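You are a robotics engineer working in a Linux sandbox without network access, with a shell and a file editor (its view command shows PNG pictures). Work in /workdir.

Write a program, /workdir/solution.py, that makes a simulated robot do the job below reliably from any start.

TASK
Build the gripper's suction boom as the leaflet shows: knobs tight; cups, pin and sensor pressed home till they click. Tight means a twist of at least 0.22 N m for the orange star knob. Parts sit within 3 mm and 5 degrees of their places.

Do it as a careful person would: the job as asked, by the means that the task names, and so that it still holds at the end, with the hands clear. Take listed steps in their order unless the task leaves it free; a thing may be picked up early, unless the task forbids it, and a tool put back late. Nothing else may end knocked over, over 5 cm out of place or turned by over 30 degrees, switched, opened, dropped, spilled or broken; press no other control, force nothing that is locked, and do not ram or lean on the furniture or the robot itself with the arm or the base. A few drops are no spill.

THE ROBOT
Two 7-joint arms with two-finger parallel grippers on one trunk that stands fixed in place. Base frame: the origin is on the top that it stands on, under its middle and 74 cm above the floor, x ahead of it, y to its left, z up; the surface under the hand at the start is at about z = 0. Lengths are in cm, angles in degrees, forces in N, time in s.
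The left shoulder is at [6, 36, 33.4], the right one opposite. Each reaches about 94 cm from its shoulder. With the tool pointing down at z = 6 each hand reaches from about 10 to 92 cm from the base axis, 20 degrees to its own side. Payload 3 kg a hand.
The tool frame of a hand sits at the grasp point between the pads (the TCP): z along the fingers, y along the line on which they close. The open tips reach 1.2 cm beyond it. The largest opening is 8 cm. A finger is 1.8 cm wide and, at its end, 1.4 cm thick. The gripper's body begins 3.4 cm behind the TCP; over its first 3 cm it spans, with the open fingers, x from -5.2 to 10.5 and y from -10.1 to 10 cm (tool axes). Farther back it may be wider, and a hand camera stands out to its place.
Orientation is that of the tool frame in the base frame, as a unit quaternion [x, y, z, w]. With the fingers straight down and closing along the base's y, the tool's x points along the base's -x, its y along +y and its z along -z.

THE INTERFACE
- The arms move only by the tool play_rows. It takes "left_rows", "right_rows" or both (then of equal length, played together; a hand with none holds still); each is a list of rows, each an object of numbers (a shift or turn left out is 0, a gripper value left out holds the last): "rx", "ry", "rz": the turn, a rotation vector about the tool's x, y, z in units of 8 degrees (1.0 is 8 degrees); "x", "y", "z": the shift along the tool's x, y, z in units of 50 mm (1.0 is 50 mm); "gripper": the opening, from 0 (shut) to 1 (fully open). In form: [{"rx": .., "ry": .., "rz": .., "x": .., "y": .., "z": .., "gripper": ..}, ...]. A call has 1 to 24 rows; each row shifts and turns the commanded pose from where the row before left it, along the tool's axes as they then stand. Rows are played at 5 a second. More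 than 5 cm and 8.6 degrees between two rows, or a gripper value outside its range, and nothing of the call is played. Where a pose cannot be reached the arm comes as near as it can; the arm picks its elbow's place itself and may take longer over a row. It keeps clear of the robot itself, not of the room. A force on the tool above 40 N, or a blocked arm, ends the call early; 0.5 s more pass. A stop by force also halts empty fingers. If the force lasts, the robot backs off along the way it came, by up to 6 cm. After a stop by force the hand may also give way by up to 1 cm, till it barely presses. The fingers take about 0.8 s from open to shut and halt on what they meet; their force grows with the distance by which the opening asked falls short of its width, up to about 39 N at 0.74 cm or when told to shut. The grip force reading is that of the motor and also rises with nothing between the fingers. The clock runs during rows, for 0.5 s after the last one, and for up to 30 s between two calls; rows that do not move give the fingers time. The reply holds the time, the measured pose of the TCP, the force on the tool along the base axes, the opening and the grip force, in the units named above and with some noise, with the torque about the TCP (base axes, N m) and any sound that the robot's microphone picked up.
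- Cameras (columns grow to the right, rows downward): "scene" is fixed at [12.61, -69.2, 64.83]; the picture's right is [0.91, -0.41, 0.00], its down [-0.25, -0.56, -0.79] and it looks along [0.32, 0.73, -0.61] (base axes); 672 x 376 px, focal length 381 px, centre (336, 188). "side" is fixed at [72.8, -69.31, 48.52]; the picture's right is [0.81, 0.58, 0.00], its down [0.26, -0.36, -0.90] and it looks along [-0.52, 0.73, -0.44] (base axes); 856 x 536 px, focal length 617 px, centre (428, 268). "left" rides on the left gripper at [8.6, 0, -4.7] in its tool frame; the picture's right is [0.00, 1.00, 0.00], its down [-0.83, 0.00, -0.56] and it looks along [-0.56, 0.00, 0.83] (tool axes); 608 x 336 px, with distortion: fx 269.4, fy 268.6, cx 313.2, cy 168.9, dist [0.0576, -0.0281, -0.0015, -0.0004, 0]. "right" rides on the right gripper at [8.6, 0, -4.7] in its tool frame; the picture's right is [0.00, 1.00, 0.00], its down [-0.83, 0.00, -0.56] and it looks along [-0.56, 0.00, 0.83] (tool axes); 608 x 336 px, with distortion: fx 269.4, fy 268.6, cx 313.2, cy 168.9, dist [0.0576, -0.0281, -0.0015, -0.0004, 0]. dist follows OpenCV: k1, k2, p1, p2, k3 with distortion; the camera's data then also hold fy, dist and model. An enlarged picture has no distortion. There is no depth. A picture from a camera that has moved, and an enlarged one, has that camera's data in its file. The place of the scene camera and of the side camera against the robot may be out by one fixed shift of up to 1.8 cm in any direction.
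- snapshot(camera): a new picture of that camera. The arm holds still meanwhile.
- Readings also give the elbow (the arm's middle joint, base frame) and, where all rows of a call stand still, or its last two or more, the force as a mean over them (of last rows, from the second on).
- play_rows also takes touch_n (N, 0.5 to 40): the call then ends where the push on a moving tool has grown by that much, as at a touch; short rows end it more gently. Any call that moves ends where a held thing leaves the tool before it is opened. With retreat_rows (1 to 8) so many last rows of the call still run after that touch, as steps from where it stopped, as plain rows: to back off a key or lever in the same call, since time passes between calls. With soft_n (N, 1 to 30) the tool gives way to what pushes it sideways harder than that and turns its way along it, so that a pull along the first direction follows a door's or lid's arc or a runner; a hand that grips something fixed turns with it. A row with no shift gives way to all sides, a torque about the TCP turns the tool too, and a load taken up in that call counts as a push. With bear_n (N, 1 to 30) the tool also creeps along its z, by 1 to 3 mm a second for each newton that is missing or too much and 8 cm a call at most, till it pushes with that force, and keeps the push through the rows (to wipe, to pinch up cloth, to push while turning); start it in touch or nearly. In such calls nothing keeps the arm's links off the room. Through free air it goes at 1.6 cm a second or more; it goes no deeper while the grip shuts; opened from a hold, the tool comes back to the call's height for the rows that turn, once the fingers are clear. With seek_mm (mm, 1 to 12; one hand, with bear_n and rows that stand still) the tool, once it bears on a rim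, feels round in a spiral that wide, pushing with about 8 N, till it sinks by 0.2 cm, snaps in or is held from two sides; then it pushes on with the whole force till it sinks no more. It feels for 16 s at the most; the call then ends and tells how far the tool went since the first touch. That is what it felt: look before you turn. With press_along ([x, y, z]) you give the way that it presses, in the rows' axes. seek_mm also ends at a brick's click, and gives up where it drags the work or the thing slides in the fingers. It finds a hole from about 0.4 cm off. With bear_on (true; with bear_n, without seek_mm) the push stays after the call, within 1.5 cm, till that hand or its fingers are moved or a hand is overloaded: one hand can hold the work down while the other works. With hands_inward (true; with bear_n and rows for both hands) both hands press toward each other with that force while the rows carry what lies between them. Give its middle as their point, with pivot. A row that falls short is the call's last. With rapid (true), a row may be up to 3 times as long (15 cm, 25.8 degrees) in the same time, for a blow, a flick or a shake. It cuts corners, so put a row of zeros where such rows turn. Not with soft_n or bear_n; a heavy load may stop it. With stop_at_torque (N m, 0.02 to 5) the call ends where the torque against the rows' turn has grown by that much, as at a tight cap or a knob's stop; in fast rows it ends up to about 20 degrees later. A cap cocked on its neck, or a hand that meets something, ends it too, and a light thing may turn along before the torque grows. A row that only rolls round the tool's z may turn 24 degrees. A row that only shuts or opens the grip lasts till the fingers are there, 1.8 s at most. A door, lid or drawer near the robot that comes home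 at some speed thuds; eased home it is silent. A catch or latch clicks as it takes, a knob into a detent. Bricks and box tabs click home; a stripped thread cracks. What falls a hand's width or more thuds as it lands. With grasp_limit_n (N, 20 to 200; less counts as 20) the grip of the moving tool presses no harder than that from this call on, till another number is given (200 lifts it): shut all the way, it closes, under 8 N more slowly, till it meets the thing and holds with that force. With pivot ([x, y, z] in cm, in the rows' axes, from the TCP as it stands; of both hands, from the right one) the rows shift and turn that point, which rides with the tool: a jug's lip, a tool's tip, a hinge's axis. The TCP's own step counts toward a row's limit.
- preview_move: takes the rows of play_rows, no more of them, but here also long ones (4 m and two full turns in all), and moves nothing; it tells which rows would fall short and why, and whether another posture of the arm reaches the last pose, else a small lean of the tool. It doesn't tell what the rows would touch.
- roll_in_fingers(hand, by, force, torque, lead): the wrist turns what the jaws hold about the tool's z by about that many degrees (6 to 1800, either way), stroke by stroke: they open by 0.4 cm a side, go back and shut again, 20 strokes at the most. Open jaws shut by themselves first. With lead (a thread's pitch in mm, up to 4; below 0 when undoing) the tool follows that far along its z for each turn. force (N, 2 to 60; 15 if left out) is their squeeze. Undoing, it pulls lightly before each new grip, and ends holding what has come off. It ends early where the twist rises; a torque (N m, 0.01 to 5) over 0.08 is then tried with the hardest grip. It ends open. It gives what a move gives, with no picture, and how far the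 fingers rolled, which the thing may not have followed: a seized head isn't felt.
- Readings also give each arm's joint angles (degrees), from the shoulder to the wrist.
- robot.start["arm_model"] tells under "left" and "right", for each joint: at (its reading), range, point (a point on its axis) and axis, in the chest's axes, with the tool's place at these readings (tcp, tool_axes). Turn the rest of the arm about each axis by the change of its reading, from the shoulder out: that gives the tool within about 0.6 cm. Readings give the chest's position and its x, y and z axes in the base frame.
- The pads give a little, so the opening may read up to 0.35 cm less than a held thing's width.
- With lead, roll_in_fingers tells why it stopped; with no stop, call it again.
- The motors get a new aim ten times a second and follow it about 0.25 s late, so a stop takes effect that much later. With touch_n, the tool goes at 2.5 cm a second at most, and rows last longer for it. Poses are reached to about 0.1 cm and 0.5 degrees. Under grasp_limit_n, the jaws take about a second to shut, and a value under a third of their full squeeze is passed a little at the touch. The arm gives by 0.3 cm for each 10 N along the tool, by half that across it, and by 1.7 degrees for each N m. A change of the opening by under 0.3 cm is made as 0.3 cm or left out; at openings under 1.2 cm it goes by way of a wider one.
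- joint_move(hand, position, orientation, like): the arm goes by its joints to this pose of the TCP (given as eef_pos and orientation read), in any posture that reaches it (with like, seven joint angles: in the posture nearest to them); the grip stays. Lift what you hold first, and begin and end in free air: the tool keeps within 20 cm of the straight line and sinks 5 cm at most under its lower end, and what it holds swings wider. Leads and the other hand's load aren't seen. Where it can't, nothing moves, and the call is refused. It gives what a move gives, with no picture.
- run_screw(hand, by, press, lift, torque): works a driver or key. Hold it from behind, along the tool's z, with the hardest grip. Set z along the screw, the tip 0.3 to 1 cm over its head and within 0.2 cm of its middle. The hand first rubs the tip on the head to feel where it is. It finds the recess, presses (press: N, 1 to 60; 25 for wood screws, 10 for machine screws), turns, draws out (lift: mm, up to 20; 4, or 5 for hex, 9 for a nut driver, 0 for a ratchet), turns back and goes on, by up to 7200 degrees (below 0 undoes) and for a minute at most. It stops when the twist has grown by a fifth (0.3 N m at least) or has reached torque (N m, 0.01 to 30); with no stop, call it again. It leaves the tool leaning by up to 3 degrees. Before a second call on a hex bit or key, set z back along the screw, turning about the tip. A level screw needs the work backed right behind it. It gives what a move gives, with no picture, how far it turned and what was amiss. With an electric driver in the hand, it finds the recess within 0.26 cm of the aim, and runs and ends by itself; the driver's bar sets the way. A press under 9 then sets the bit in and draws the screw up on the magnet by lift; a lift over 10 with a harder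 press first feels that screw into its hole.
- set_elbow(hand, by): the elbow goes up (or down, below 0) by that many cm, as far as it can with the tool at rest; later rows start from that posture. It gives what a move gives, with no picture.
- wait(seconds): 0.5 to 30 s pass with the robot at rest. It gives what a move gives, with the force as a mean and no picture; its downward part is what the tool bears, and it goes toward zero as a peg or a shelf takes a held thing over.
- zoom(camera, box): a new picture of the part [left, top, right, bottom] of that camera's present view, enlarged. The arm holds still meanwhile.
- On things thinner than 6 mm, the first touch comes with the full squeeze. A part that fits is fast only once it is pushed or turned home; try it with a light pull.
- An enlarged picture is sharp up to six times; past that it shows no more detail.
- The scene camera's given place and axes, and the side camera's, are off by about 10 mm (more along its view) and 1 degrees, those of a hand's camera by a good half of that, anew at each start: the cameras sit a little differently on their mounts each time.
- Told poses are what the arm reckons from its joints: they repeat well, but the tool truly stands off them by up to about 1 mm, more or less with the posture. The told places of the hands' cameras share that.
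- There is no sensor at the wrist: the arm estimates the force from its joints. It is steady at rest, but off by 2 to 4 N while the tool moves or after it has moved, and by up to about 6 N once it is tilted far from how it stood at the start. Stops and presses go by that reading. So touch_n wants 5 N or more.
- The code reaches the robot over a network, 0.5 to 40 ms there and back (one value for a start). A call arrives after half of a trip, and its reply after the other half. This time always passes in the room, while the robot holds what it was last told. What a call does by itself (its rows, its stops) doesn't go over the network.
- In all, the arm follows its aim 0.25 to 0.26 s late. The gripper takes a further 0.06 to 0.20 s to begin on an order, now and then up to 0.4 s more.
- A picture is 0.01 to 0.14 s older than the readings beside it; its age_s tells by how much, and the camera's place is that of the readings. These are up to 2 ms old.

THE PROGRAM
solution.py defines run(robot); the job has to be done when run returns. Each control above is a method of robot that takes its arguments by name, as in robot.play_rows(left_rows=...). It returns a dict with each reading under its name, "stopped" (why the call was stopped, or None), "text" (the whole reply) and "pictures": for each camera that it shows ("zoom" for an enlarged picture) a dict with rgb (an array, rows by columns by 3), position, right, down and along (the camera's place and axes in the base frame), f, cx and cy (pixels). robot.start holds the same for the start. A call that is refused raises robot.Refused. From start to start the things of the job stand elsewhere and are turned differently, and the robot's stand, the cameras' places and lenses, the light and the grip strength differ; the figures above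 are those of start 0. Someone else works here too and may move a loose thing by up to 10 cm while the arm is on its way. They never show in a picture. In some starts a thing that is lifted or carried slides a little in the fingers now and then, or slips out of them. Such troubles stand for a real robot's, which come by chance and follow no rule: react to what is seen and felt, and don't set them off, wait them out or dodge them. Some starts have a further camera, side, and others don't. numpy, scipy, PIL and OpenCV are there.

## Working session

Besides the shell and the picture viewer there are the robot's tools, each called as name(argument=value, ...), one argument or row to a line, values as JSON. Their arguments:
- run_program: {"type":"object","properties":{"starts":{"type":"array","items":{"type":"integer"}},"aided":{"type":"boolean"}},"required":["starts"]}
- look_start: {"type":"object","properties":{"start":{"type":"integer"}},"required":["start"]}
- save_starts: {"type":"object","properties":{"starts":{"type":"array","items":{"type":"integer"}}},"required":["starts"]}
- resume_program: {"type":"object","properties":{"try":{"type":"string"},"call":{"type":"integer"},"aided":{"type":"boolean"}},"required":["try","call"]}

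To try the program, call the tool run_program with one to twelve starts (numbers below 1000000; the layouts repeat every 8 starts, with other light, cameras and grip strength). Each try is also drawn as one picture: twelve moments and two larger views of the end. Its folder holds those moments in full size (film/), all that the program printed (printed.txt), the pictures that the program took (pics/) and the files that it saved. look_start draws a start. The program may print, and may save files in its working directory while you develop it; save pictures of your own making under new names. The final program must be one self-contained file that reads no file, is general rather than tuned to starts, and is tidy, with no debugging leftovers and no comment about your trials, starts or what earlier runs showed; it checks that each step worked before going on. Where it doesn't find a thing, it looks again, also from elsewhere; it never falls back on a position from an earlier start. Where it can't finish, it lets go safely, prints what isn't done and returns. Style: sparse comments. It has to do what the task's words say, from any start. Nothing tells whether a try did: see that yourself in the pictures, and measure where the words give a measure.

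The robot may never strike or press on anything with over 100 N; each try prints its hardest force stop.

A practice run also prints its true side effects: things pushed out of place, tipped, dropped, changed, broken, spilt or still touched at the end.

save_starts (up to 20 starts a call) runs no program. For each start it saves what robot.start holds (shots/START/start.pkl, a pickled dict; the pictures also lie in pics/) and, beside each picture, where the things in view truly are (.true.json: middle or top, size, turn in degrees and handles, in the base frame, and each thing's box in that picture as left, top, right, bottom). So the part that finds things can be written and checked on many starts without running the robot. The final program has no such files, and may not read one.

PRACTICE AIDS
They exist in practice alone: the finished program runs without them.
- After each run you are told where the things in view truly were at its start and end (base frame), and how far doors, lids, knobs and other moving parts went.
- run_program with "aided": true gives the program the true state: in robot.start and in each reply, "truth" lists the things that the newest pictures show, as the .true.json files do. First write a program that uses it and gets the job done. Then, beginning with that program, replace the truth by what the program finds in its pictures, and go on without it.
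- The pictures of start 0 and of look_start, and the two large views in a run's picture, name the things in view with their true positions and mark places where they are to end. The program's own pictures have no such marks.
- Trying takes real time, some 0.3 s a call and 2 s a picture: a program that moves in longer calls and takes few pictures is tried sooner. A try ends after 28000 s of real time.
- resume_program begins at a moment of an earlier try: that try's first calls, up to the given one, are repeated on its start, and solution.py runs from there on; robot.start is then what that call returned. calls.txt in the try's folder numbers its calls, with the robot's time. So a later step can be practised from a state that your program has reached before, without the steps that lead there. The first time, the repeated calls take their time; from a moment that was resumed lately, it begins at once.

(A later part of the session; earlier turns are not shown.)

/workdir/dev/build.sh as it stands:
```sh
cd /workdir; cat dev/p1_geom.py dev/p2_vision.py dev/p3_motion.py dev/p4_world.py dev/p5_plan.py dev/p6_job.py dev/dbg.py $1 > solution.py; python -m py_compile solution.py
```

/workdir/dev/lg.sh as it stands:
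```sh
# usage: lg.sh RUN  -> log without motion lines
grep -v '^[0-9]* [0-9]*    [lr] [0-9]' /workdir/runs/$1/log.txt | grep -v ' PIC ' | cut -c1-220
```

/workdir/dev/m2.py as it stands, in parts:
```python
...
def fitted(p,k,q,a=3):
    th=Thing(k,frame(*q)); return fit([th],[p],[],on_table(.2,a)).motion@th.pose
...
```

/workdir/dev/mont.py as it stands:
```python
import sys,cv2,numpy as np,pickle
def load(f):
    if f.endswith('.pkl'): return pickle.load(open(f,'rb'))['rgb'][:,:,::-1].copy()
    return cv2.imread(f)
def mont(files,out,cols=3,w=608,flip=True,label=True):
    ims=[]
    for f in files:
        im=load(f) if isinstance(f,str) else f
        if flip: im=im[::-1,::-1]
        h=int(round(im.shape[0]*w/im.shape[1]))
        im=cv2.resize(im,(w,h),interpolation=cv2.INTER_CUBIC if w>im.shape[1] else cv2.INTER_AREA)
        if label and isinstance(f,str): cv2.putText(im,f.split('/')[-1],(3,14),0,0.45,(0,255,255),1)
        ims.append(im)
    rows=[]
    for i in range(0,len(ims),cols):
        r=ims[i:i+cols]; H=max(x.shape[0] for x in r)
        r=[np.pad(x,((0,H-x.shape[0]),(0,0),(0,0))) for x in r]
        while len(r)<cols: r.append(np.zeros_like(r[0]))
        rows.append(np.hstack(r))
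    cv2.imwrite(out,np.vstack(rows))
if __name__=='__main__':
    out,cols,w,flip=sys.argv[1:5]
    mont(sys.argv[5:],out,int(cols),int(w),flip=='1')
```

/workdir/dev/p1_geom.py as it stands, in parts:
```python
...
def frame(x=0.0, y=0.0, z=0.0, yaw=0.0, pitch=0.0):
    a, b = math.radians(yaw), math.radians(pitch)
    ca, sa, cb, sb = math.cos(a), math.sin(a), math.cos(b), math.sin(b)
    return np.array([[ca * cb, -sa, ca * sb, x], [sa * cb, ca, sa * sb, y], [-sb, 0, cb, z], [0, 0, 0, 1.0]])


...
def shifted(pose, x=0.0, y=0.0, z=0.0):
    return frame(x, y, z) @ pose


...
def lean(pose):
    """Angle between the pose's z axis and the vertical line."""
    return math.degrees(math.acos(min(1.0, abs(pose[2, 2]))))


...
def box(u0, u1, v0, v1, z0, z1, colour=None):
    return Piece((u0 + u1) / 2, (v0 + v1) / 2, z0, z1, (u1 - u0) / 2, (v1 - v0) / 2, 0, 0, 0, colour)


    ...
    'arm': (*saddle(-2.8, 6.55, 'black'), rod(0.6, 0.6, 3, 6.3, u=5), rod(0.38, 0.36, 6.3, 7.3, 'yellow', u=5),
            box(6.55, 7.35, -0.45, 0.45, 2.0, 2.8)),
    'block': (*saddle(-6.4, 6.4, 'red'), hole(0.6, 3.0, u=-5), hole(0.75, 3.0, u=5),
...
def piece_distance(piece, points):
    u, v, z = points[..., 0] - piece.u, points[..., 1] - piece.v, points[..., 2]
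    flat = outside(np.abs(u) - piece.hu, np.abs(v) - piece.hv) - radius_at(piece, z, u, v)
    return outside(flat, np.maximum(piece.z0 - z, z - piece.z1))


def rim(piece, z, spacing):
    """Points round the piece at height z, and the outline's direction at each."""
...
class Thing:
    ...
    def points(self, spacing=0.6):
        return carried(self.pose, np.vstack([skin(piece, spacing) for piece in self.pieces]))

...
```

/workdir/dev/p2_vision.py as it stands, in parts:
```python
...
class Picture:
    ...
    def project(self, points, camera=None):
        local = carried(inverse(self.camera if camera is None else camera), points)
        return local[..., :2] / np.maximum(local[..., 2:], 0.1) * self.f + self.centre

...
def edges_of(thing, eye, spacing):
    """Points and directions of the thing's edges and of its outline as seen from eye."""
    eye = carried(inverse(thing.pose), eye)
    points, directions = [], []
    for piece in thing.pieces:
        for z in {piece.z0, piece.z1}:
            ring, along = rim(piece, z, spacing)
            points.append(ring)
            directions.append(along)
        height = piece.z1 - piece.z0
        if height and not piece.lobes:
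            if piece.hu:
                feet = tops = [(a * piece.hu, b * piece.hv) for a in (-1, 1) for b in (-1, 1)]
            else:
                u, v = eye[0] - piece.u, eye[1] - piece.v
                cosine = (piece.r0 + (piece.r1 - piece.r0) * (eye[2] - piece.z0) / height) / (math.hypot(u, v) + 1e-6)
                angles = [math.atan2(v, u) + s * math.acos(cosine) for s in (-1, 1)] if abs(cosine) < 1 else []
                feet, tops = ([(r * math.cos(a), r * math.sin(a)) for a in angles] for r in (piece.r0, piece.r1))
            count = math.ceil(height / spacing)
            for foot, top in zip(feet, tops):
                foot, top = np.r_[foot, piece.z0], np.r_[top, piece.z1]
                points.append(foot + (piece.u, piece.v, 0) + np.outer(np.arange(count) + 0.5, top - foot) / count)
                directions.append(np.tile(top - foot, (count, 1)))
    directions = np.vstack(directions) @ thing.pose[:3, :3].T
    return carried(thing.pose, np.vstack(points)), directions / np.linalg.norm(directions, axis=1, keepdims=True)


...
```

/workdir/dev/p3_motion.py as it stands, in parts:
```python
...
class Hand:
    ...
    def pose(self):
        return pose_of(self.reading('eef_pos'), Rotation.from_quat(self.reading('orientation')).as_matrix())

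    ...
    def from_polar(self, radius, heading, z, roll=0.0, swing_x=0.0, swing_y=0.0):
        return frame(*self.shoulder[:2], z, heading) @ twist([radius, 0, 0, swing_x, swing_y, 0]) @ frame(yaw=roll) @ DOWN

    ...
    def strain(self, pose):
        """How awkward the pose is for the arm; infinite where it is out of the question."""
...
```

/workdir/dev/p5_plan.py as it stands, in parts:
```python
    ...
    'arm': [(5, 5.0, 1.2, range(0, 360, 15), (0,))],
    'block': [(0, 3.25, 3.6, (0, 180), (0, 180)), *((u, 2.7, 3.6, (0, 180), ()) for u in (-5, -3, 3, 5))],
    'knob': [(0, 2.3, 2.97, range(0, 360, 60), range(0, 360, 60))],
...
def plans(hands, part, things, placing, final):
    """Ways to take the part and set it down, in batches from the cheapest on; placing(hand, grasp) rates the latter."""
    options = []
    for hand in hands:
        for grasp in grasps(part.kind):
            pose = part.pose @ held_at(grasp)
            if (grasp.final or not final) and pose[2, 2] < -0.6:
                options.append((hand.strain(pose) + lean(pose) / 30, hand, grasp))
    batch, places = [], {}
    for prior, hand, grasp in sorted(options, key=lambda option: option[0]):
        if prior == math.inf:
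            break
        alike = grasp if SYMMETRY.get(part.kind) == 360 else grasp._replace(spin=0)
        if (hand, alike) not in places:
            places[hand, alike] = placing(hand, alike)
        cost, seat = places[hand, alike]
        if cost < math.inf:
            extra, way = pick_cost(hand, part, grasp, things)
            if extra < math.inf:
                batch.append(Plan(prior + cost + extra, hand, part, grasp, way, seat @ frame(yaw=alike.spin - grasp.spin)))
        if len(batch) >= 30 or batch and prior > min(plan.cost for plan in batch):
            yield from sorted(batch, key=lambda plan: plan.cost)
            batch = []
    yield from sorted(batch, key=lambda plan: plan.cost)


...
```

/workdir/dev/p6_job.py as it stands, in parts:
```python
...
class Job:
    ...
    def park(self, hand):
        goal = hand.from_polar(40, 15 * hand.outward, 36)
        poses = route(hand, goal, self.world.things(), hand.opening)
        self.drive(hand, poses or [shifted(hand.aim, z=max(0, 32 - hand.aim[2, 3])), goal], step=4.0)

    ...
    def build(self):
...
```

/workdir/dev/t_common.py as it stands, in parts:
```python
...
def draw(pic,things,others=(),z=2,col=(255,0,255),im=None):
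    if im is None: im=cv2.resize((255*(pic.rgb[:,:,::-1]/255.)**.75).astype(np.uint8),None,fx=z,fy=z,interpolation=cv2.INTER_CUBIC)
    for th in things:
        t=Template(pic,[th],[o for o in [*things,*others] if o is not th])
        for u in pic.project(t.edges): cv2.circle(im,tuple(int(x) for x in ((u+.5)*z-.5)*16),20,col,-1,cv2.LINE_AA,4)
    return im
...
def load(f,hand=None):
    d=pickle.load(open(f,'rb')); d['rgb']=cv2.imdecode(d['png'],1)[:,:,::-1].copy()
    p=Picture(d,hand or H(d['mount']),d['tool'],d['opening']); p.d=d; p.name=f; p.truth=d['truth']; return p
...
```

```bash
cd /workdir; sh dev/lg.sh 015_start0 | tail -n +12 | head -170
```

```text
72 86 knob [38.94 16.37  0.   30.43  0.  ] 0.92 [ 0.59  0.96 49.95] True
72 86 knob [47.    9.37  0.    7.99  0.  ] 0.91 [ 0.55  0.96 49.95] True
72 86 knob [38.13 -1.08  0.   50.39  0.  ] 0.91 [ 0.61  0.97 48.6 ] True
72 86 spring [44.65 39.71  0.    0.    0.  ] 0.81 [ 0.39  0.89 66.45] True
72 86 spring [40.67 36.26  0.    0.    0.  ] 0.81 [ 0.36  0.88 66.45] True
72 86 spring [41.36 29.73  0.    0.    0.  ] 0.8 [ 0.36  0.88 66.45] True
72 86 arm [27.64 38.18  0.    2.53  0.  ] 0.85 [  0.35   0.77 250.38] True
72 86 arm [38.4  49.25  0.   30.99  0.  ] 0.83 [  0.36   0.62 252.46] True
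72 86 arm [27.29 30.39 -0.    1.51  0.  ] 0.79 [  0.27   0.74 234.52] True
72 86 arm [ 42.88 -26.55   0.   -90.02   0.  ] 0.43 [  0.17   0.55 197.86] True
72 86 arm [ 42.86 -22.9    0.    89.72   0.  ] 0.41 [  0.15   0.54 197.34] True
72 86 arm [ 42.86 -22.89   0.    89.72   0.  ] 0.39 [  0.15   0.54 200.98] True
77 118 EXAMINE knob [38.94 16.37  0.   30.43  0.  ] -> [38.94 16.4   0.   30.36  0.  ] [ 0.68  1.   10.95]
77 118     truth err [ 0.04 -0.    0.  ] yaw 0.4 tilt 0 vs 0.0
78 118 PLAN knob left stage 3.97 Grasp(u=0, z=2.3, width=2.97, spin=300, tilt=-24, final=False) [0. 0. 1.] [50.02 29.02  0.    0.04  0.  ]
81 123 LAST [-0.07 -0.04] [ 0.02  0.   15.45]
81 123     truth err [-6.83 -4.54  0.  ] yaw -21.2 tilt 0 vs 0.0
81 123 TROUBLE the knob has been moved
88 142 GONE knob [38.94 16.4   0.   30.36  0.  ]
88 142 knob [ 41.56   6.85   0.   -29.35   0.  ] 0.94 [ 0.67  1.   16.5 ] True
89 142 EXAMINE knob [38.13 -1.08  0.   50.39  0.  ] -> [38.09 -1.1  -0.   50.52  0.  ] [ 0.69  1.   10.95]
89 142     truth err [-0.01  0.    0.  ] yaw 0.5 tilt 0 vs 0.0
90 142 PLAN knob right stage 2.34 Grasp(u=0, z=2.3, width=2.97, spin=120, tilt=12, final=False) [0. 0. 1.] [42.04 -2.99  0.   30.04  0.  ]
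93 150 LAST [ 0.03 -0.01] [ 0.56  1.   17.85]
93 150     truth err [ 0.03 -0.01  0.  ] yaw 0.5 tilt 0 vs 0.0
102 161     truth err [-0.03 -0.    0.01] yaw 0.2 tilt 0 vs 0.2
102 161 HOLD knob [0.   0.04 0.  ] [ 0.  0. -0.] [ 0.29  0.9  14.7 ]
102 161     truth err [-0.05 -0.03  0.01] yaw 0.2 tilt 0 vs 0.2
102 161 HOLD knob [ 0.09  0.01 -0.03] [ 0.35 -2.99 -0.06] [ 0.45  0.91 14.85]
102 161     truth err [-0.17  0.06 -0.02] yaw 0.2 tilt 0 vs 3.1
113 180 BOOM [30.04  3.01  0.    0.04  0.  ] [-0.    0.01  0.  ] [  0.53   0.94 120.4 ]
117 185 EXAMINE arm [38.4  49.25  0.   30.99  0.  ] -> [38.4  49.3   0.   30.54  0.  ] [ 0.43  1.   57.2 ]
117 185     truth err [ 0.08  0.07 -0.05] yaw 0.5 tilt 0 vs 0.0
118 185 PLAN arm left mount 0.54 Grasp(u=5, z=5.0, width=1.2, spin=0, tilt=0, final=True) [0. 0. 1.] [30.03 19.51  5.2   0.04  0.  ]
121 188 LAST [-0.01 -0.01] [ 0.38  0.94 65.52]
121 188     truth err [ 0.07  0.06 -0.05] yaw 0.5 tilt 0 vs 0.0
131 202     truth err [0.12 0.03 0.06] yaw -0.2 tilt 0 vs 0.1
131 202 HOLD arm [0.   0.01 0.  ] [0.   0.   0.66] [ 0.27  0.85 54.08]
131 202     truth err [0.12 0.01 0.06] yaw 0.5 tilt 0 vs 0.1
131 202 HOLD arm [ 0.2   0.02 -0.16] [-0.29 -0.43  0.15] [ 0.4   0.94 55.12]
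131 202     truth err [ 0.34  0.03 -0.11] yaw -0.0 tilt 0 vs 0.4
133 206 HEIGHT arm 0 1.73
136 211 HEIGHT arm 1 1.69
139 215 HEIGHT arm 2 1.69
142 217     truth err [ 0.24  0.02 -0.13] yaw -0.0 tilt 1 vs 0.1
142 217 HOLD arm [0.   0.01 0.  ] [-0.   -0.   -0.08] [ 0.43  0.94 53.3 ]
142 217     truth err [ 0.24  0.03 -0.13] yaw -0.1 tilt 1 vs 0.1
142 217 HOLD arm [-0.01  0.01  0.03] [-0.04 -0.12 -0.12] [ 0.44  0.94 53.56]
142 217     truth err [ 0.23  0.03 -0.1 ] yaw -0.1 tilt 1 vs 0.1
144 224 HEIGHT arm 3 0.38
150 231 BOOM [30.04  3.01  0.    0.04  0.  ] [0.01 0.   0.  ] [ 0.74  0.92 77.84]
154 235 EXAMINE arm [27.64 38.18  0.    2.53  0.  ] -> [27.68 38.24  0.    2.71  0.  ] [ 0.41  1.   57.46]
154 235     truth err [ 0.07  0.05 -0.05] yaw -0.3 tilt 0 vs 0.0
155 235 PLAN arm left mount 1.07 Grasp(u=5, z=5.0, width=1.2, spin=0, tilt=-24, final=True) [0. 0. 1.] [  30.05   -2.48    5.2  -179.96    0.  ]
158 237 LAST [ 0.01 -0.02] [ 0.45  1.   51.74]
158 237     truth err [ 0.08  0.03 -0.05] yaw -0.2 tilt 0 vs 0.0
169 258     truth err [-0.08  0.03  0.03] yaw 0.1 tilt 0 vs 0.2
169 258 HOLD arm [0.   0.01 0.  ] [0.   0.   0.06] [ 0.39  1.   39.26]
169 258     truth err [-0.08  0.02  0.03] yaw 0.1 tilt 0 vs 0.2
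169 258 HOLD arm [-0.    0.01 -0.15] [-0.03  0.36 -0.07] [ 0.44  1.   40.3 ]
169 258     truth err [-0.07  0.02 -0.1 ] yaw -0.0 tilt 0 vs 0.5
171 265 HEIGHT arm 0 0.01
179 294 EXAMINE arm [27.29 30.39 -0.    1.51  0.  ] -> [27.29 30.43  0.    1.89  0.  ] [ 0.35  1.   57.2 ]
179 294     truth err [ 0.09  0.01 -0.05] yaw -0.1 tilt 0 vs 0.0
180 294 PLAN arm left stage 3.62 Grasp(u=5, z=5.0, width=1.2, spin=45, tilt=-35, final=False) [0. 0. 1.] [ 28.02  43.01   0.   -29.96   0.  ]
183 306 LAST [-0.01  0.02] [ 0.35  0.95 78.  ]
183 306     truth err [ 0.09  0.02 -0.05] yaw -0.3 tilt 0 vs 0.0
192 318     truth err [0.02 0.06 0.02] yaw 1.0 tilt 1 vs 0.1
192 318 HOLD arm [ 0.   -0.08  0.  ] [-0.   -0.   -0.87] [ 0.38  0.91 62.14]
192 318     truth err [0.06 0.02 0.02] yaw 0.2 tilt 1 vs 0.1
192 318 HOLD arm [ 0.03 -0.05 -0.17] [ 0.19  0.71 -0.94] [ 0.42  0.91 61.88]
192 318     truth err [ 0.06  0.05 -0.11] yaw 0.1 tilt 1 vs 0.8
201 334 BOOM [30.05  3.02  0.    0.04  0.  ] [-0.03 -0.02  0.  ] [  0.46   0.91 121.52]
206 340 EXAMINE arm [ 28.02  43.01   0.   -29.96   0.  ] -> [ 28.05  43.02   0.   -30.17   0.  ] [ 0.41  1.   57.2 ]
206 340     truth err [ 0.04  0.07 -0.05] yaw -0.2 tilt 0 vs 0.0
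207 340 PLAN arm left mount 1.02 Grasp(u=5, z=5.0, width=1.2, spin=0, tilt=-24, final=True) [0. 0. 1.] [ 30.03 -13.51   5.2    0.04   0.  ]
210 342 LAST [-0.03 -0.02] [ 0.48  0.99 50.7 ]
210 342     truth err [ 0.01  0.06 -0.05] yaw -0.0 tilt 0 vs 0.0
221 362     truth err [0.05 0.02 0.05] yaw -0.3 tilt 0 vs 0.2
221 362 HOLD arm [ 0.    0.02 -0.  ] [ 0.  -0.   0.5] [ 0.37  1.   39.26]
221 362     truth err [0.05 0.02 0.05] yaw 0.2 tilt 0 vs 0.2
221 362 HOLD arm [ 0.01  0.01 -0.22] [0.18 1.07 0.28] [ 0.46  1.   40.3 ]
221 362     truth err [ 0.03  0.02 -0.11] yaw -0.0 tilt 0 vs 1.0
223 369 HEIGHT arm 0 0.04
231 413 EXAMINE block [ 25.94 -28.28   0.    -0.56   0.  ] -> [ 26.07 -28.24   0.    -0.56   0.  ] [ 0.65  0.98 63.51]
231 413     truth err [0.07 0.06 0.  ] yaw 0.4 tilt 0 vs 0.0
232 413 PLAN block left stage 6.67 Grasp(u=-5, z=2.7, width=3.6, spin=180, tilt=0, final=False) [0. 0. 1.] [ 14.03 -15.02   0.   150.04   0.  ]
233 413   preview left hand would fall short: row 1, 2, 3, 4, 5, 6, 7, 8, 9, 10 (row 1: the arm would meet the other arm; short by 16.2 cm and 0.0 degrees; another posture of the arm reach
233 413 TROUBLE no free way for the left hand
238 469 EXAMINE block [ 26.07 -28.24   0.    -0.56   0.  ] -> [ 26.07 -28.26   0.    -0.57   0.  ] [ 0.65  0.98 63.51]
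238 469     truth err [0.07 0.04 0.  ] yaw 0.4 tilt 0 vs 0.0
239 469 PLAN block left stage 6.68 Grasp(u=-5, z=2.7, width=3.6, spin=180, tilt=0, final=False) [0. 0. 1.] [ 14.03 -15.02   0.   150.04   0.  ]
240 469   preview left hand would fall short: row 1, 2, 3, 4, 5, 6, 7, 8, 9, 10 (row 1: the arm would meet the other arm; short by 16.0 cm and 0.0 degrees; another posture of the arm reach
240 469 TROUBLE no free way for the left hand
245 525 EXAMINE block [ 26.07 -28.26   0.    -0.57   0.  ] -> [ 26.08 -28.25   0.    -0.51   0.  ] [ 0.64  0.98 63.51]
245 525     truth err [0.08 0.05 0.  ] yaw 0.5 tilt 0 vs 0.0
246 525 PLAN block left stage 6.67 Grasp(u=-5, z=2.7, width=3.6, spin=180, tilt=0, final=False) [0. 0. 1.] [ 14.03 -15.02   0.   150.04   0.  ]
247 525   preview left hand would fall short: row 1, 2, 3, 4, 5, 6, 7, 8, 9, 10 (row 1: the arm would meet the other arm; short by 16.0 cm and 0.0 degrees; another posture of the arm reach
247 525 TROUBLE no free way for the left hand
252 580 EXAMINE block [ 26.08 -28.25   0.    -0.51   0.  ] -> [ 26.08 -28.26   0.    -0.47   0.  ] [ 0.63  0.98 63.51]
252 580     truth err [0.08 0.04 0.  ] yaw 0.5 tilt 0 vs 0.0
253 580 PLAN block left stage 6.68 Grasp(u=-5, z=2.7, width=3.6, spin=180, tilt=0, final=False) [0. 0. 1.] [ 14.03 -15.02   0.   150.04   0.  ]
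254 580   preview left hand would fall short: row 1, 2, 3, 4, 5, 6, 7, 8, 9, 10 (row 1: the arm would meet the other arm; short by 15.8 cm and 0.0 degrees; another posture of the arm reach
254 580 TROUBLE no free way for the left hand
259 638 EXAMINE block [ 26.08 -28.26   0.    -0.47   0.  ] -> [ 26.07 -28.26   0.    -0.51   0.  ] [ 0.64  0.98 63.51]
259 638     truth err [0.07 0.04 0.  ] yaw 0.5 tilt 0 vs 0.0
260 638 PLAN block left stage 6.68 Grasp(u=-5, z=2.7, width=3.6, spin=180, tilt=0, final=False) [0. 0. 1.] [ 14.03 -15.02   0.   150.04   0.  ]
261 638   preview left hand would fall short: row 1, 2, 3, 4, 5, 6, 7, 8, 9, 10 (row 1: the arm would meet the other arm; short by 15.8 cm and 0.0 degrees; another posture of the arm reach
261 638 TROUBLE no free way for the left hand
266 696 EXAMINE block [ 26.07 -28.26   0.    -0.51   0.  ] -> [ 26.08 -28.25   0.    -0.48   0.  ] [ 0.65  0.98 63.51]
266 696     truth err [0.08 0.05 0.  ] yaw 0.5 tilt 0 vs 0.0
267 696 PLAN block left stage 6.67 Grasp(u=-5, z=2.7, width=3.6, spin=180, tilt=0, final=False) [0. 0. 1.] [ 14.03 -15.02   0.   150.04   0.  ]
268 696   preview left hand would fall short: row 1, 2, 3, 4, 5, 6, 7, 8, 9, 10 (row 1: the arm would meet the other arm; short by 15.8 cm and 0.0 degrees; another posture of the arm reach
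268 696 TROUBLE no free way for the left hand
273 754 EXAMINE block [ 26.08 -28.25   0.    -0.48   0.  ] -> [ 26.08 -28.25   0.    -0.49   0.  ] [ 0.65  0.98 63.51]
273 754     truth err [0.08 0.05 0.  ] yaw 0.5 tilt 0 vs 0.0
274 754 PLAN block left stage 6.67 Grasp(u=-5, z=2.7, width=3.6, spin=180, tilt=0, final=False) [0. 0. 1.] [ 14.03 -15.02   0.   150.04   0.  ]
275 754   preview left hand would fall short: row 1, 2, 3, 4, 5, 6, 7, 8, 9, 10 (row 1: the arm would meet the other arm; short by 15.8 cm and 0.0 degrees; another posture of the arm reach
275 754 TROUBLE no free way for the left hand
280 810 EXAMINE block [ 26.08 -28.25   0.    -0.49   0.  ] -> [ 26.08 -28.25   0.    -0.49   0.  ] [ 0.65  0.98 63.51]
280 810     truth err [0.08 0.05 0.  ] yaw 0.5 tilt 0 vs 0.0
281 810 PLAN block left stage 6.67 Grasp(u=-5, z=2.7, width=3.6, spin=180, tilt=0, final=False) [0. 0. 1.] [ 14.03 -15.02   0.   150.04   0.  ]
282 810   preview left hand would fall short: row 1, 2, 3, 4, 5, 6, 7, 8, 9, 10 (row 1: the arm would meet the other arm; short by 15.8 cm and 0.0 degrees; another posture of the arm reach
282 810 TROUBLE no free way for the left hand
282 810 Traceback (most recent call last):
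  File "solution.py", line 1455, in run
    job.build()
    ~~~~~~~~~^^
  File "solution.py", line 1385, in build
    block = self.install(saddles[1])
  File "solution.py", line 1361, in install
    raise Trouble(f'{seat.name} could not be mounted')
<run_path>.Trouble: the block on stud 2 could not be mounted
```

```bash
cd /workdir; cat > dev/t5.py <<'E'
exec(open('dev/t_common.py').read())
ims=[]
for f in sys.argv[1:]:
    p=load('runs/'+f+'.pkl'); k,T=p.d['load']; th=Thing(k,T)
    px=p.project(th.points()); lo=np.maximum(px.min(0)-15,0).astype(int); hi=np.minimum(px.max(0)+15,p.size).astype(int)
    z=3
    a=draw(p,[],z=z); b=draw(p,[th],z=z)
    for im in (a,b):
        c=im[lo[1]*z:hi[1]*z,lo[0]*z:hi[0]*z]; s=520/c.shape[0]; ims.append(cv2.resize(c,None,fx=s,fy=s,interpolation=cv2.INTER_AREA))
rows=[np.hstack(ims[i:i+2]) for i in range(0,len(ims),2)]
W=max(r.shape[1] for r in rows)
cv2.imwrite('tmp/a.png',np.vstack([np.pad(r,((0,0),(0,W-r.shape[1]),(0,0))) for r in rows]))
E
python dev/t5.py 015_start0/p0131 015_start0/p0102
```

```text
(no output)
```

View /workdir/tmp/a.png

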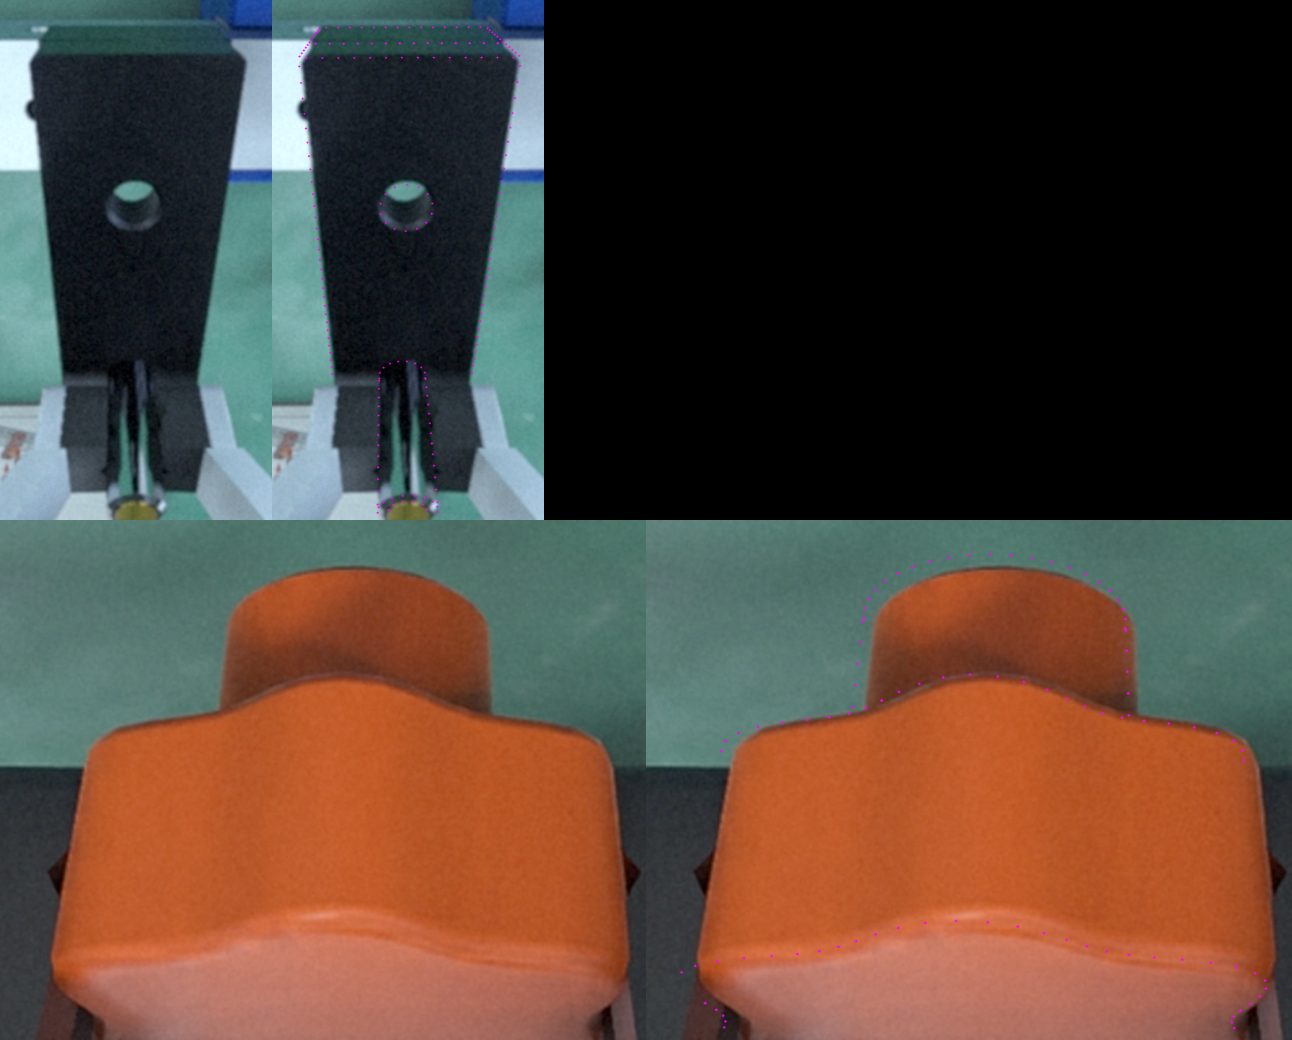

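```bash
cd /workdir; ls shots/*/pics/*side.png | head -20; python - <<'E'
import cv2,glob,numpy as np
fs=sorted(glob.glob('shots/*/pics/*scene.png'),key=lambda f:int(f.split('/')[1]))[:9]
ims=[cv2.resize(cv2.imread(f),(480,269)) for f in fs]
cv2.imwrite('tmp/a.png',np.vstack([np.hstack(ims[i:i+3]) for i in (0,3,6)]))
E
```

```text
shots/0/pics/000_side.png
shots/1/pics/000_side.png
shots/10/pics/000_side.png
shots/11/pics/000_side.png
shots/12/pics/000_side.png
shots/13/pics/000_side.png
shots/14/pics/000_side.png
shots/15/pics/000_side.png
shots/2/pics/000_side.png
shots/3/pics/000_side.png
shots/4/pics/000_side.png
shots/5/pics/000_side.png
shots/6/pics/000_side.png
shots/7/pics/000_side.png
shots/8/pics/000_side.png
shots/9/pics/000_side.png
```

View /workdir/tmp/a.png

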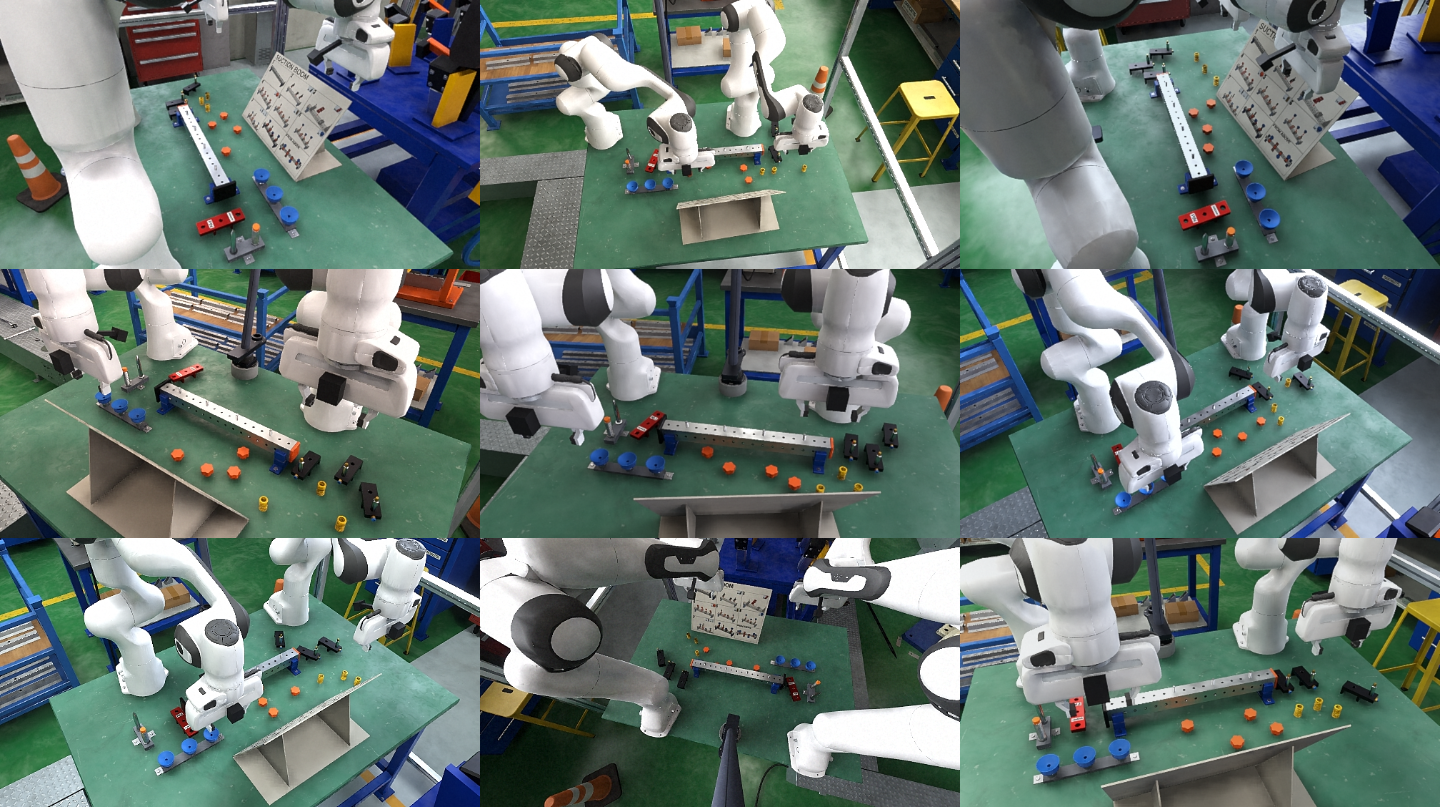

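```bash
cd /workdir; cat dev/t3.py; python - <<'E'
import json
d=json.load(open('shots/1/pics/000_scene.true.json'))
T=d['things'] if isinstance(d,dict) else d
for t in T: print({k:v for k,v in t.items() if k not in('box',)})
E
```

```text
exec(open('dev/t_common.py').read())
p=load('runs/014_start0/p0144.pkl'); k,T=p.d['load']; th=Thing(k,T)
pivot=p.tool@DOWN
r=fit([th],[p],[],(0.2, 0.04, 0.25, 0.5, 3, 3),pivot,14,350); print(r[1:])
a=th.at(r.motion@T)
for t in(th,a): print(Template(p,[t],[]).match(np.eye(4)[None],1))
ims=[draw(p,[t],z=3)[:, 600:1250] for t in(th,a)]+[draw(p,[],z=3)[:,600:1250]]
cv2.imwrite('tmp/a.png',np.hstack(ims)[:,:])
{'name': 'black cup arm', 'centre': [26.8, 48.5, 3.7], 'size': [3.6, 10.2, 7.3], 'yaw': -79.0, 'tilt': 0, 'foot_top_z': [0.0, 7.3]}
{'name': 'yellow stem spring', 'centre': [35.2, 40.4, 1.7], 'size': [2.0, 2.0, 3.3], 'yaw': -66.0, 'tilt': 0, 'foot_top_z': [0.0, 3.3]}
{'name': 'black cup arm', 'centre': [12.0, 51.4, 3.7], 'size': [3.6, 10.2, 7.3], 'yaw': -98.0, 'tilt': 0, 'foot_top_z': [0.0, 7.3]}
{'name': 'yellow stem spring', 'centre': [35.3, 46.1, 1.7], 'size': [2.0, 2.0, 3.3], 'yaw': -71.0, 'tilt': 0, 'foot_top_z': [0.0, 3.3]}
{'name': 'black cup arm', 'centre': [20.0, 60.3, 3.7], 'size': [3.6, 10.2, 7.3], 'yaw': -61.0, 'tilt': 0, 'foot_top_z': [0.0, 7.3]}
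{'name': 'yellow stem spring', 'centre': [35.6, 60.7, 1.7], 'size': [2.0, 2.0, 3.3], 'yaw': -94.0, 'tilt': 0, 'foot_top_z': [0.0, 3.3]}
{'name': 'red locator block', 'centre': [24.0, -10.5, 1.5], 'size': [3.6, 12.8, 3.0], 'yaw': -114.0, 'tilt': 0, 'foot_top_z': [0.0, 3.0]}
{'name': 'blue bellows cup', 'centre': [38.0, -4.0, 2.9], 'size': [5.0, 5.0, 4.1], 'yaw': -90.0, 'tilt': 0, 'foot_top_z': [0.8, 4.9]}
{'name': 'blue bellows cup', 'centre': [38.0, -12.0, 2.9], 'size': [5.0, 5.0, 4.1], 'yaw': -90.0, 'tilt': 0, 'foot_top_z': [0.8, 4.9]}
{'name': 'blue bellows cup', 'centre': [38.0, -20.0, 2.9], 'size': [5.0, 5.0, 4.1], 'yaw': -90.0, 'tilt': 0, 'foot_top_z': [0.8, 4.9]}
{'name': 'tall locating pin', 'centre': [21.0, -22.0, 5.6], 'size': [2.0, 2.0, 10.1], 'yaw': -90.0, 'tilt': 0, 'foot_top_z': [0.5, 10.6]}
{'name': 'orange-tipped sensor', 'centre': [27.0, -22.0, 4.6], 'size': [2.3, 2.3, 8.1], 'yaw': -90.0, 'tilt': 0, 'foot_top_z': [0.5, 8.6]}
{'name': 'orange star knob', 'centre': [39.1, 33.3, 1.2], 'size': [3.4, 3.1, 2.4], 'yaw': -100.0, 'tilt': 0, 'foot_top_z': [0.0, 2.4]}
{'name': 'orange star knob', 'centre': [29.1, 15.1, 1.2], 'size': [3.4, 3.1, 2.4], 'yaw': -127.0, 'tilt': 0, 'foot_top_z': [0.0, 2.4]}
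{'name': 'orange star knob', 'centre': [32.4, 31.9, 1.2], 'size': [3.4, 3.1, 2.4], 'yaw': -70.0, 'tilt': 0, 'foot_top_z': [0.0, 2.4]}
{'name': 'orange star knob', 'centre': [32.4, 5.8, 1.2], 'size': [3.4, 3.1, 2.4], 'yaw': -121.0, 'tilt': 0, 'foot_top_z': [0.0, 2.4]}
```

```bash
cd /workdir; python - <<'E'
s=open('dev/p1_geom.py').read()
s=s.replace("box(6.55, 7.35, -0.45, 0.45, 2.0, 2.8)","box(6.55, 7.4, -0.45, 0.45, 2.0, 2.8)")
open('dev/p1_geom.py','w').write(s)
s=open('dev/p2_vision.py').read()
s=s.replace("""            ring, along = rim(piece, z, spacing)
            points.append(ring)
""","""            ring, along = rim(piece, z, spacing)
            for other in thing.pieces:
                if piece.hu and other.hu and other.colour == piece.colour and other is not piece:
                    apart = piece_distance(other, ring) > 0.01
                    ring, along = ring[apart], along[apart]
            points.append(ring)
""")
open('dev/p2_vision.py','w').write(s)
s=open('dev/p6_job.py').read()
s=s.replace("goal = hand.from_polar(40, 15 * hand.outward, 36)","goal = hand.from_polar(38, 40 * hand.outward, 36)")
open('dev/p6_job.py','w').write(s)
s=open('dev/p5_plan.py').read()
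s=s.replace("'block': [(0, 3.25, 3.6, (0, 180), (0, 180)), *((u, 2.7, 3.6, (0, 180), ()) for u in (-5, -3, 3, 5))],",
"'block': [(0, 3.25, 3.6, (0, 180), (0, 180)), *((u, 2.6, 3.6, (0, 180), (0, 180)) for u in (-5, -3.5, 3.5, 5))],")
s=s.replace("options.append((hand.strain(pose) + lean(pose) / 30, hand, grasp))","options.append((hand.strain(pose) + lean(pose) / 30 + abs(grasp.u) / 5 * (part.kind == 'block'), hand, grasp))")
open('dev/p5_plan.py','w').write(s)
E
cat > dev/sim.py <<'E'
import sys,pickle,json,time
for f in ('p1_geom','p2_vision','p3_motion','p4_world','p5_plan','p6_job'): exec(open(f'dev/{f}.py').read())
np.set_printoptions(precision=1,suppress=True,linewidth=170)
def log(*a): pass
def xyy(T): return np.r_[T[:2,3],np.degrees(np.arctan2(T[1,0],T[0,0]))]
KN={'black cup arm':'arm','yellow stem spring':'spring','red locator block':'block','blue bellows cup':'cup','tall locating pin':'pin','orange-tipped sensor':'sensor','orange star knob':'knob'}
LEAF={0:(53.7,-1,0.3),1:(45.6,21,3),7:(55,14.6,-2.5)}
class R:
    class Refused(Exception): pass
    def __init__(s,n): s.start=pickle.load(open(f'shots/{n}/start.pkl','rb'))
def truth(n):
    T={}
    import glob
    for m in (n,n+8):
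        for f in glob.glob(f'shots/{m}/pics/*.true.json'):
            d=json.load(open(f)); d=d['things'] if isinstance(d,dict) else d
            for t in d:
                k=KN.get(t['name']); x,y,_=t['centre']
                if k: T[k,x,y]=Thing(k,frame(x,y,t['foot_top_z'][0],t['yaw']+90+30*(k=='knob'))@frame(-2.3*(k=='arm')))
    return list(T.values())
Hand.reaches=lambda s,p:max(map(s.strain,p))<math.inf
def teleport(s,poses,**k): s.aim=poses[-1]
Hand.go=teleport
class Sim(Job):
    def survey(s):
        W=s.world; W.loose=s.parts; pin=[t for t in W.loose if t.kind=='pin'][0].pose[:2,3]
        W.boom=Thing('boom',frame(pin[0]+4,pin[1]+40)); W.rack=Thing('rack',frame(pin[0]+3,pin[1])); x,y,a=s.leaf
        W.fixed+=[W.boom,W.rack,Thing('leaflet',frame(x,y,.3,a,30))]+[Thing('strip', shifted(c.pose, z=-0.8)) for c in W.loose if c.kind == 'cup']
    def search(s): pass
    def measure(s,*a): pass
    def take(s,plan,replan,mounting):
        g=plan.grasp; t=time.process_time()
        print('  %s %s %s c%.1f u%g sp%d ti%d'%(plan.part.kind,plan.hand.side[0],'M' if mounting else 'STAGE',plan.cost,g.u,g.spin,g.tilt),xyy(plan.part.pose),'' if mounting else xyy(plan.seat),'%.0fs'%(t-s.t)) if (plan.cost>3 or not mounting or s.v) else 0; s.t=t
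        s.world.loose.remove(plan.part); return plan
    def mount(s,plan): plan.part.pose=plan.seat; s.world.fitted.append(plan.part)
    def set_down(s,plan): plan.part.pose=plan.seat; s.world.loose.append(plan.part)
    def park(s,h): pass
if __name__=='__main__':
  for n in map(int,sys.argv[2:]):
    j=Sim(R(n)); j.v=int(sys.argv[1]); j.parts=truth(n); j.leaf=json.load(open('tmp/leaf.json'))[n]; j.t=t0=time.process_time(); print('L',n,len(j.parts))
    try: j.build()
    except Trouble as e: print('  FAILED',e)
    print('  total %.0fs'%(time.process_time()-t0))
E
python dev/t2.py 1 1 2 3 4 5 6 7 8 | grep -E '^leaflet' 
```

```text
leaflet [45.607 20.958  0.3    3.15 ] (0.6187044838443398, 0.962247182847932, 266.24)
leaflet [50.723 -2.872  0.3    8.611] (0.43850559140405343, 0.9226000344698331, 225.68)
leaflet [51.718 15.333  0.3    0.892] (0.48311703282643137, 0.9373484985615179, 255.84)
leaflet [50.853 11.316  0.3   11.686] (0.47531457204431365, 0.9608265111048108, 227.24)
leaflet [52.322  0.144  0.3   -1.504] (0.6178993193860998, 0.9683024829084222, 194.48000000000002)
leaflet [51.463 -5.899  0.3   -0.007] (0.5333283953561684, 0.9556555023773965, 200.72)
leaflet [55.07  14.642  0.3   -2.536] (0.5073932156794602, 0.974619594299131, 224.64000000000001)
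leaflet [51.835 -1.872  0.3    0.373] (0.47848137585740336, 0.8905254174647719, 217.36)
```

```bash
cd /workdir; echo '[[53.7,-1,0.3],[45.6,21,3.2],[50.7,-2.9,8.6],[51.7,15.3,0.9],[50.9,11.3,11.7],[52.3,0.1,-1.5],[51.5,-5.9,0],[55.1,14.6,-2.5]]' > tmp/leaf.json; (python dev/sim.py 0 0 1 2 3 > tmp/s0.txt 2>&1 & python dev/sim.py 0 4 5 6 7 > tmp/s1.txt 2>&1; wait); cat tmp/s0.txt tmp/s1.txt
```

```text
Still running in the background as job /tmp/bash_jobs.1000/ee8196bc512c (pid 3014).
```

```bash
cd /workdir; cat tmp/s0.txt tmp/s1.txt; ps aux | grep sim.py | head; top -bn1 | head -12
```

```text
agent     3040  0.0  0.0   4320  2696 ?        S    07:22   0:00 grep sim.py
top - 07:22:26 up  1:46,  0 users,  load average: 2.06, 1.88, 1.29
Tasks: 84 total, 3 running, 81 sleep, 0 d-sleep, 0 stopped, 0 zombie
%Cpu(s):100.0 us,  0.0 sy,  0.0 ni,  0.0 id,  0.0 wa,  0.0 hi,  0.0 si,  0.0 st 
MiB Mem :   3984.7 total,   3691.9 free,    355.7 used,    121.8 buff/cache     
MiB Swap:      0.0 total,      0.0 free,      0.0 used.   3629.0 avail Mem 

  PID USER      PR  NI    VIRT    RES    SHR S  %CPU  %MEM     TIME+ COMMAND
 3018 agent     20   0  502632 103308  50684 R  99.0   2.5  11:00.60 python3.13
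 3017 agent     20   0  500728 101396  50664 R  94.0   2.5  11:00.90 python3.13
    1 root      10 -10   65020  13112   9996 S   0.0   0.3   0:21.16 process_a+
    2 root      20   0       0      0      0 S   0.0   0.0   0:00.00 kthreadd
    3 root      20   0       0      0      0 S   0.0   0.0   0:00.00 pool_work+
```

```bash
cd /workdir; cat tmp/s0.txt tmp/s1.txt; ps aux | grep sim.py | head -3
```

```text
agent     3063  0.0  0.0   4148  2568 ?        R    07:24   0:00 grep sim.py
```

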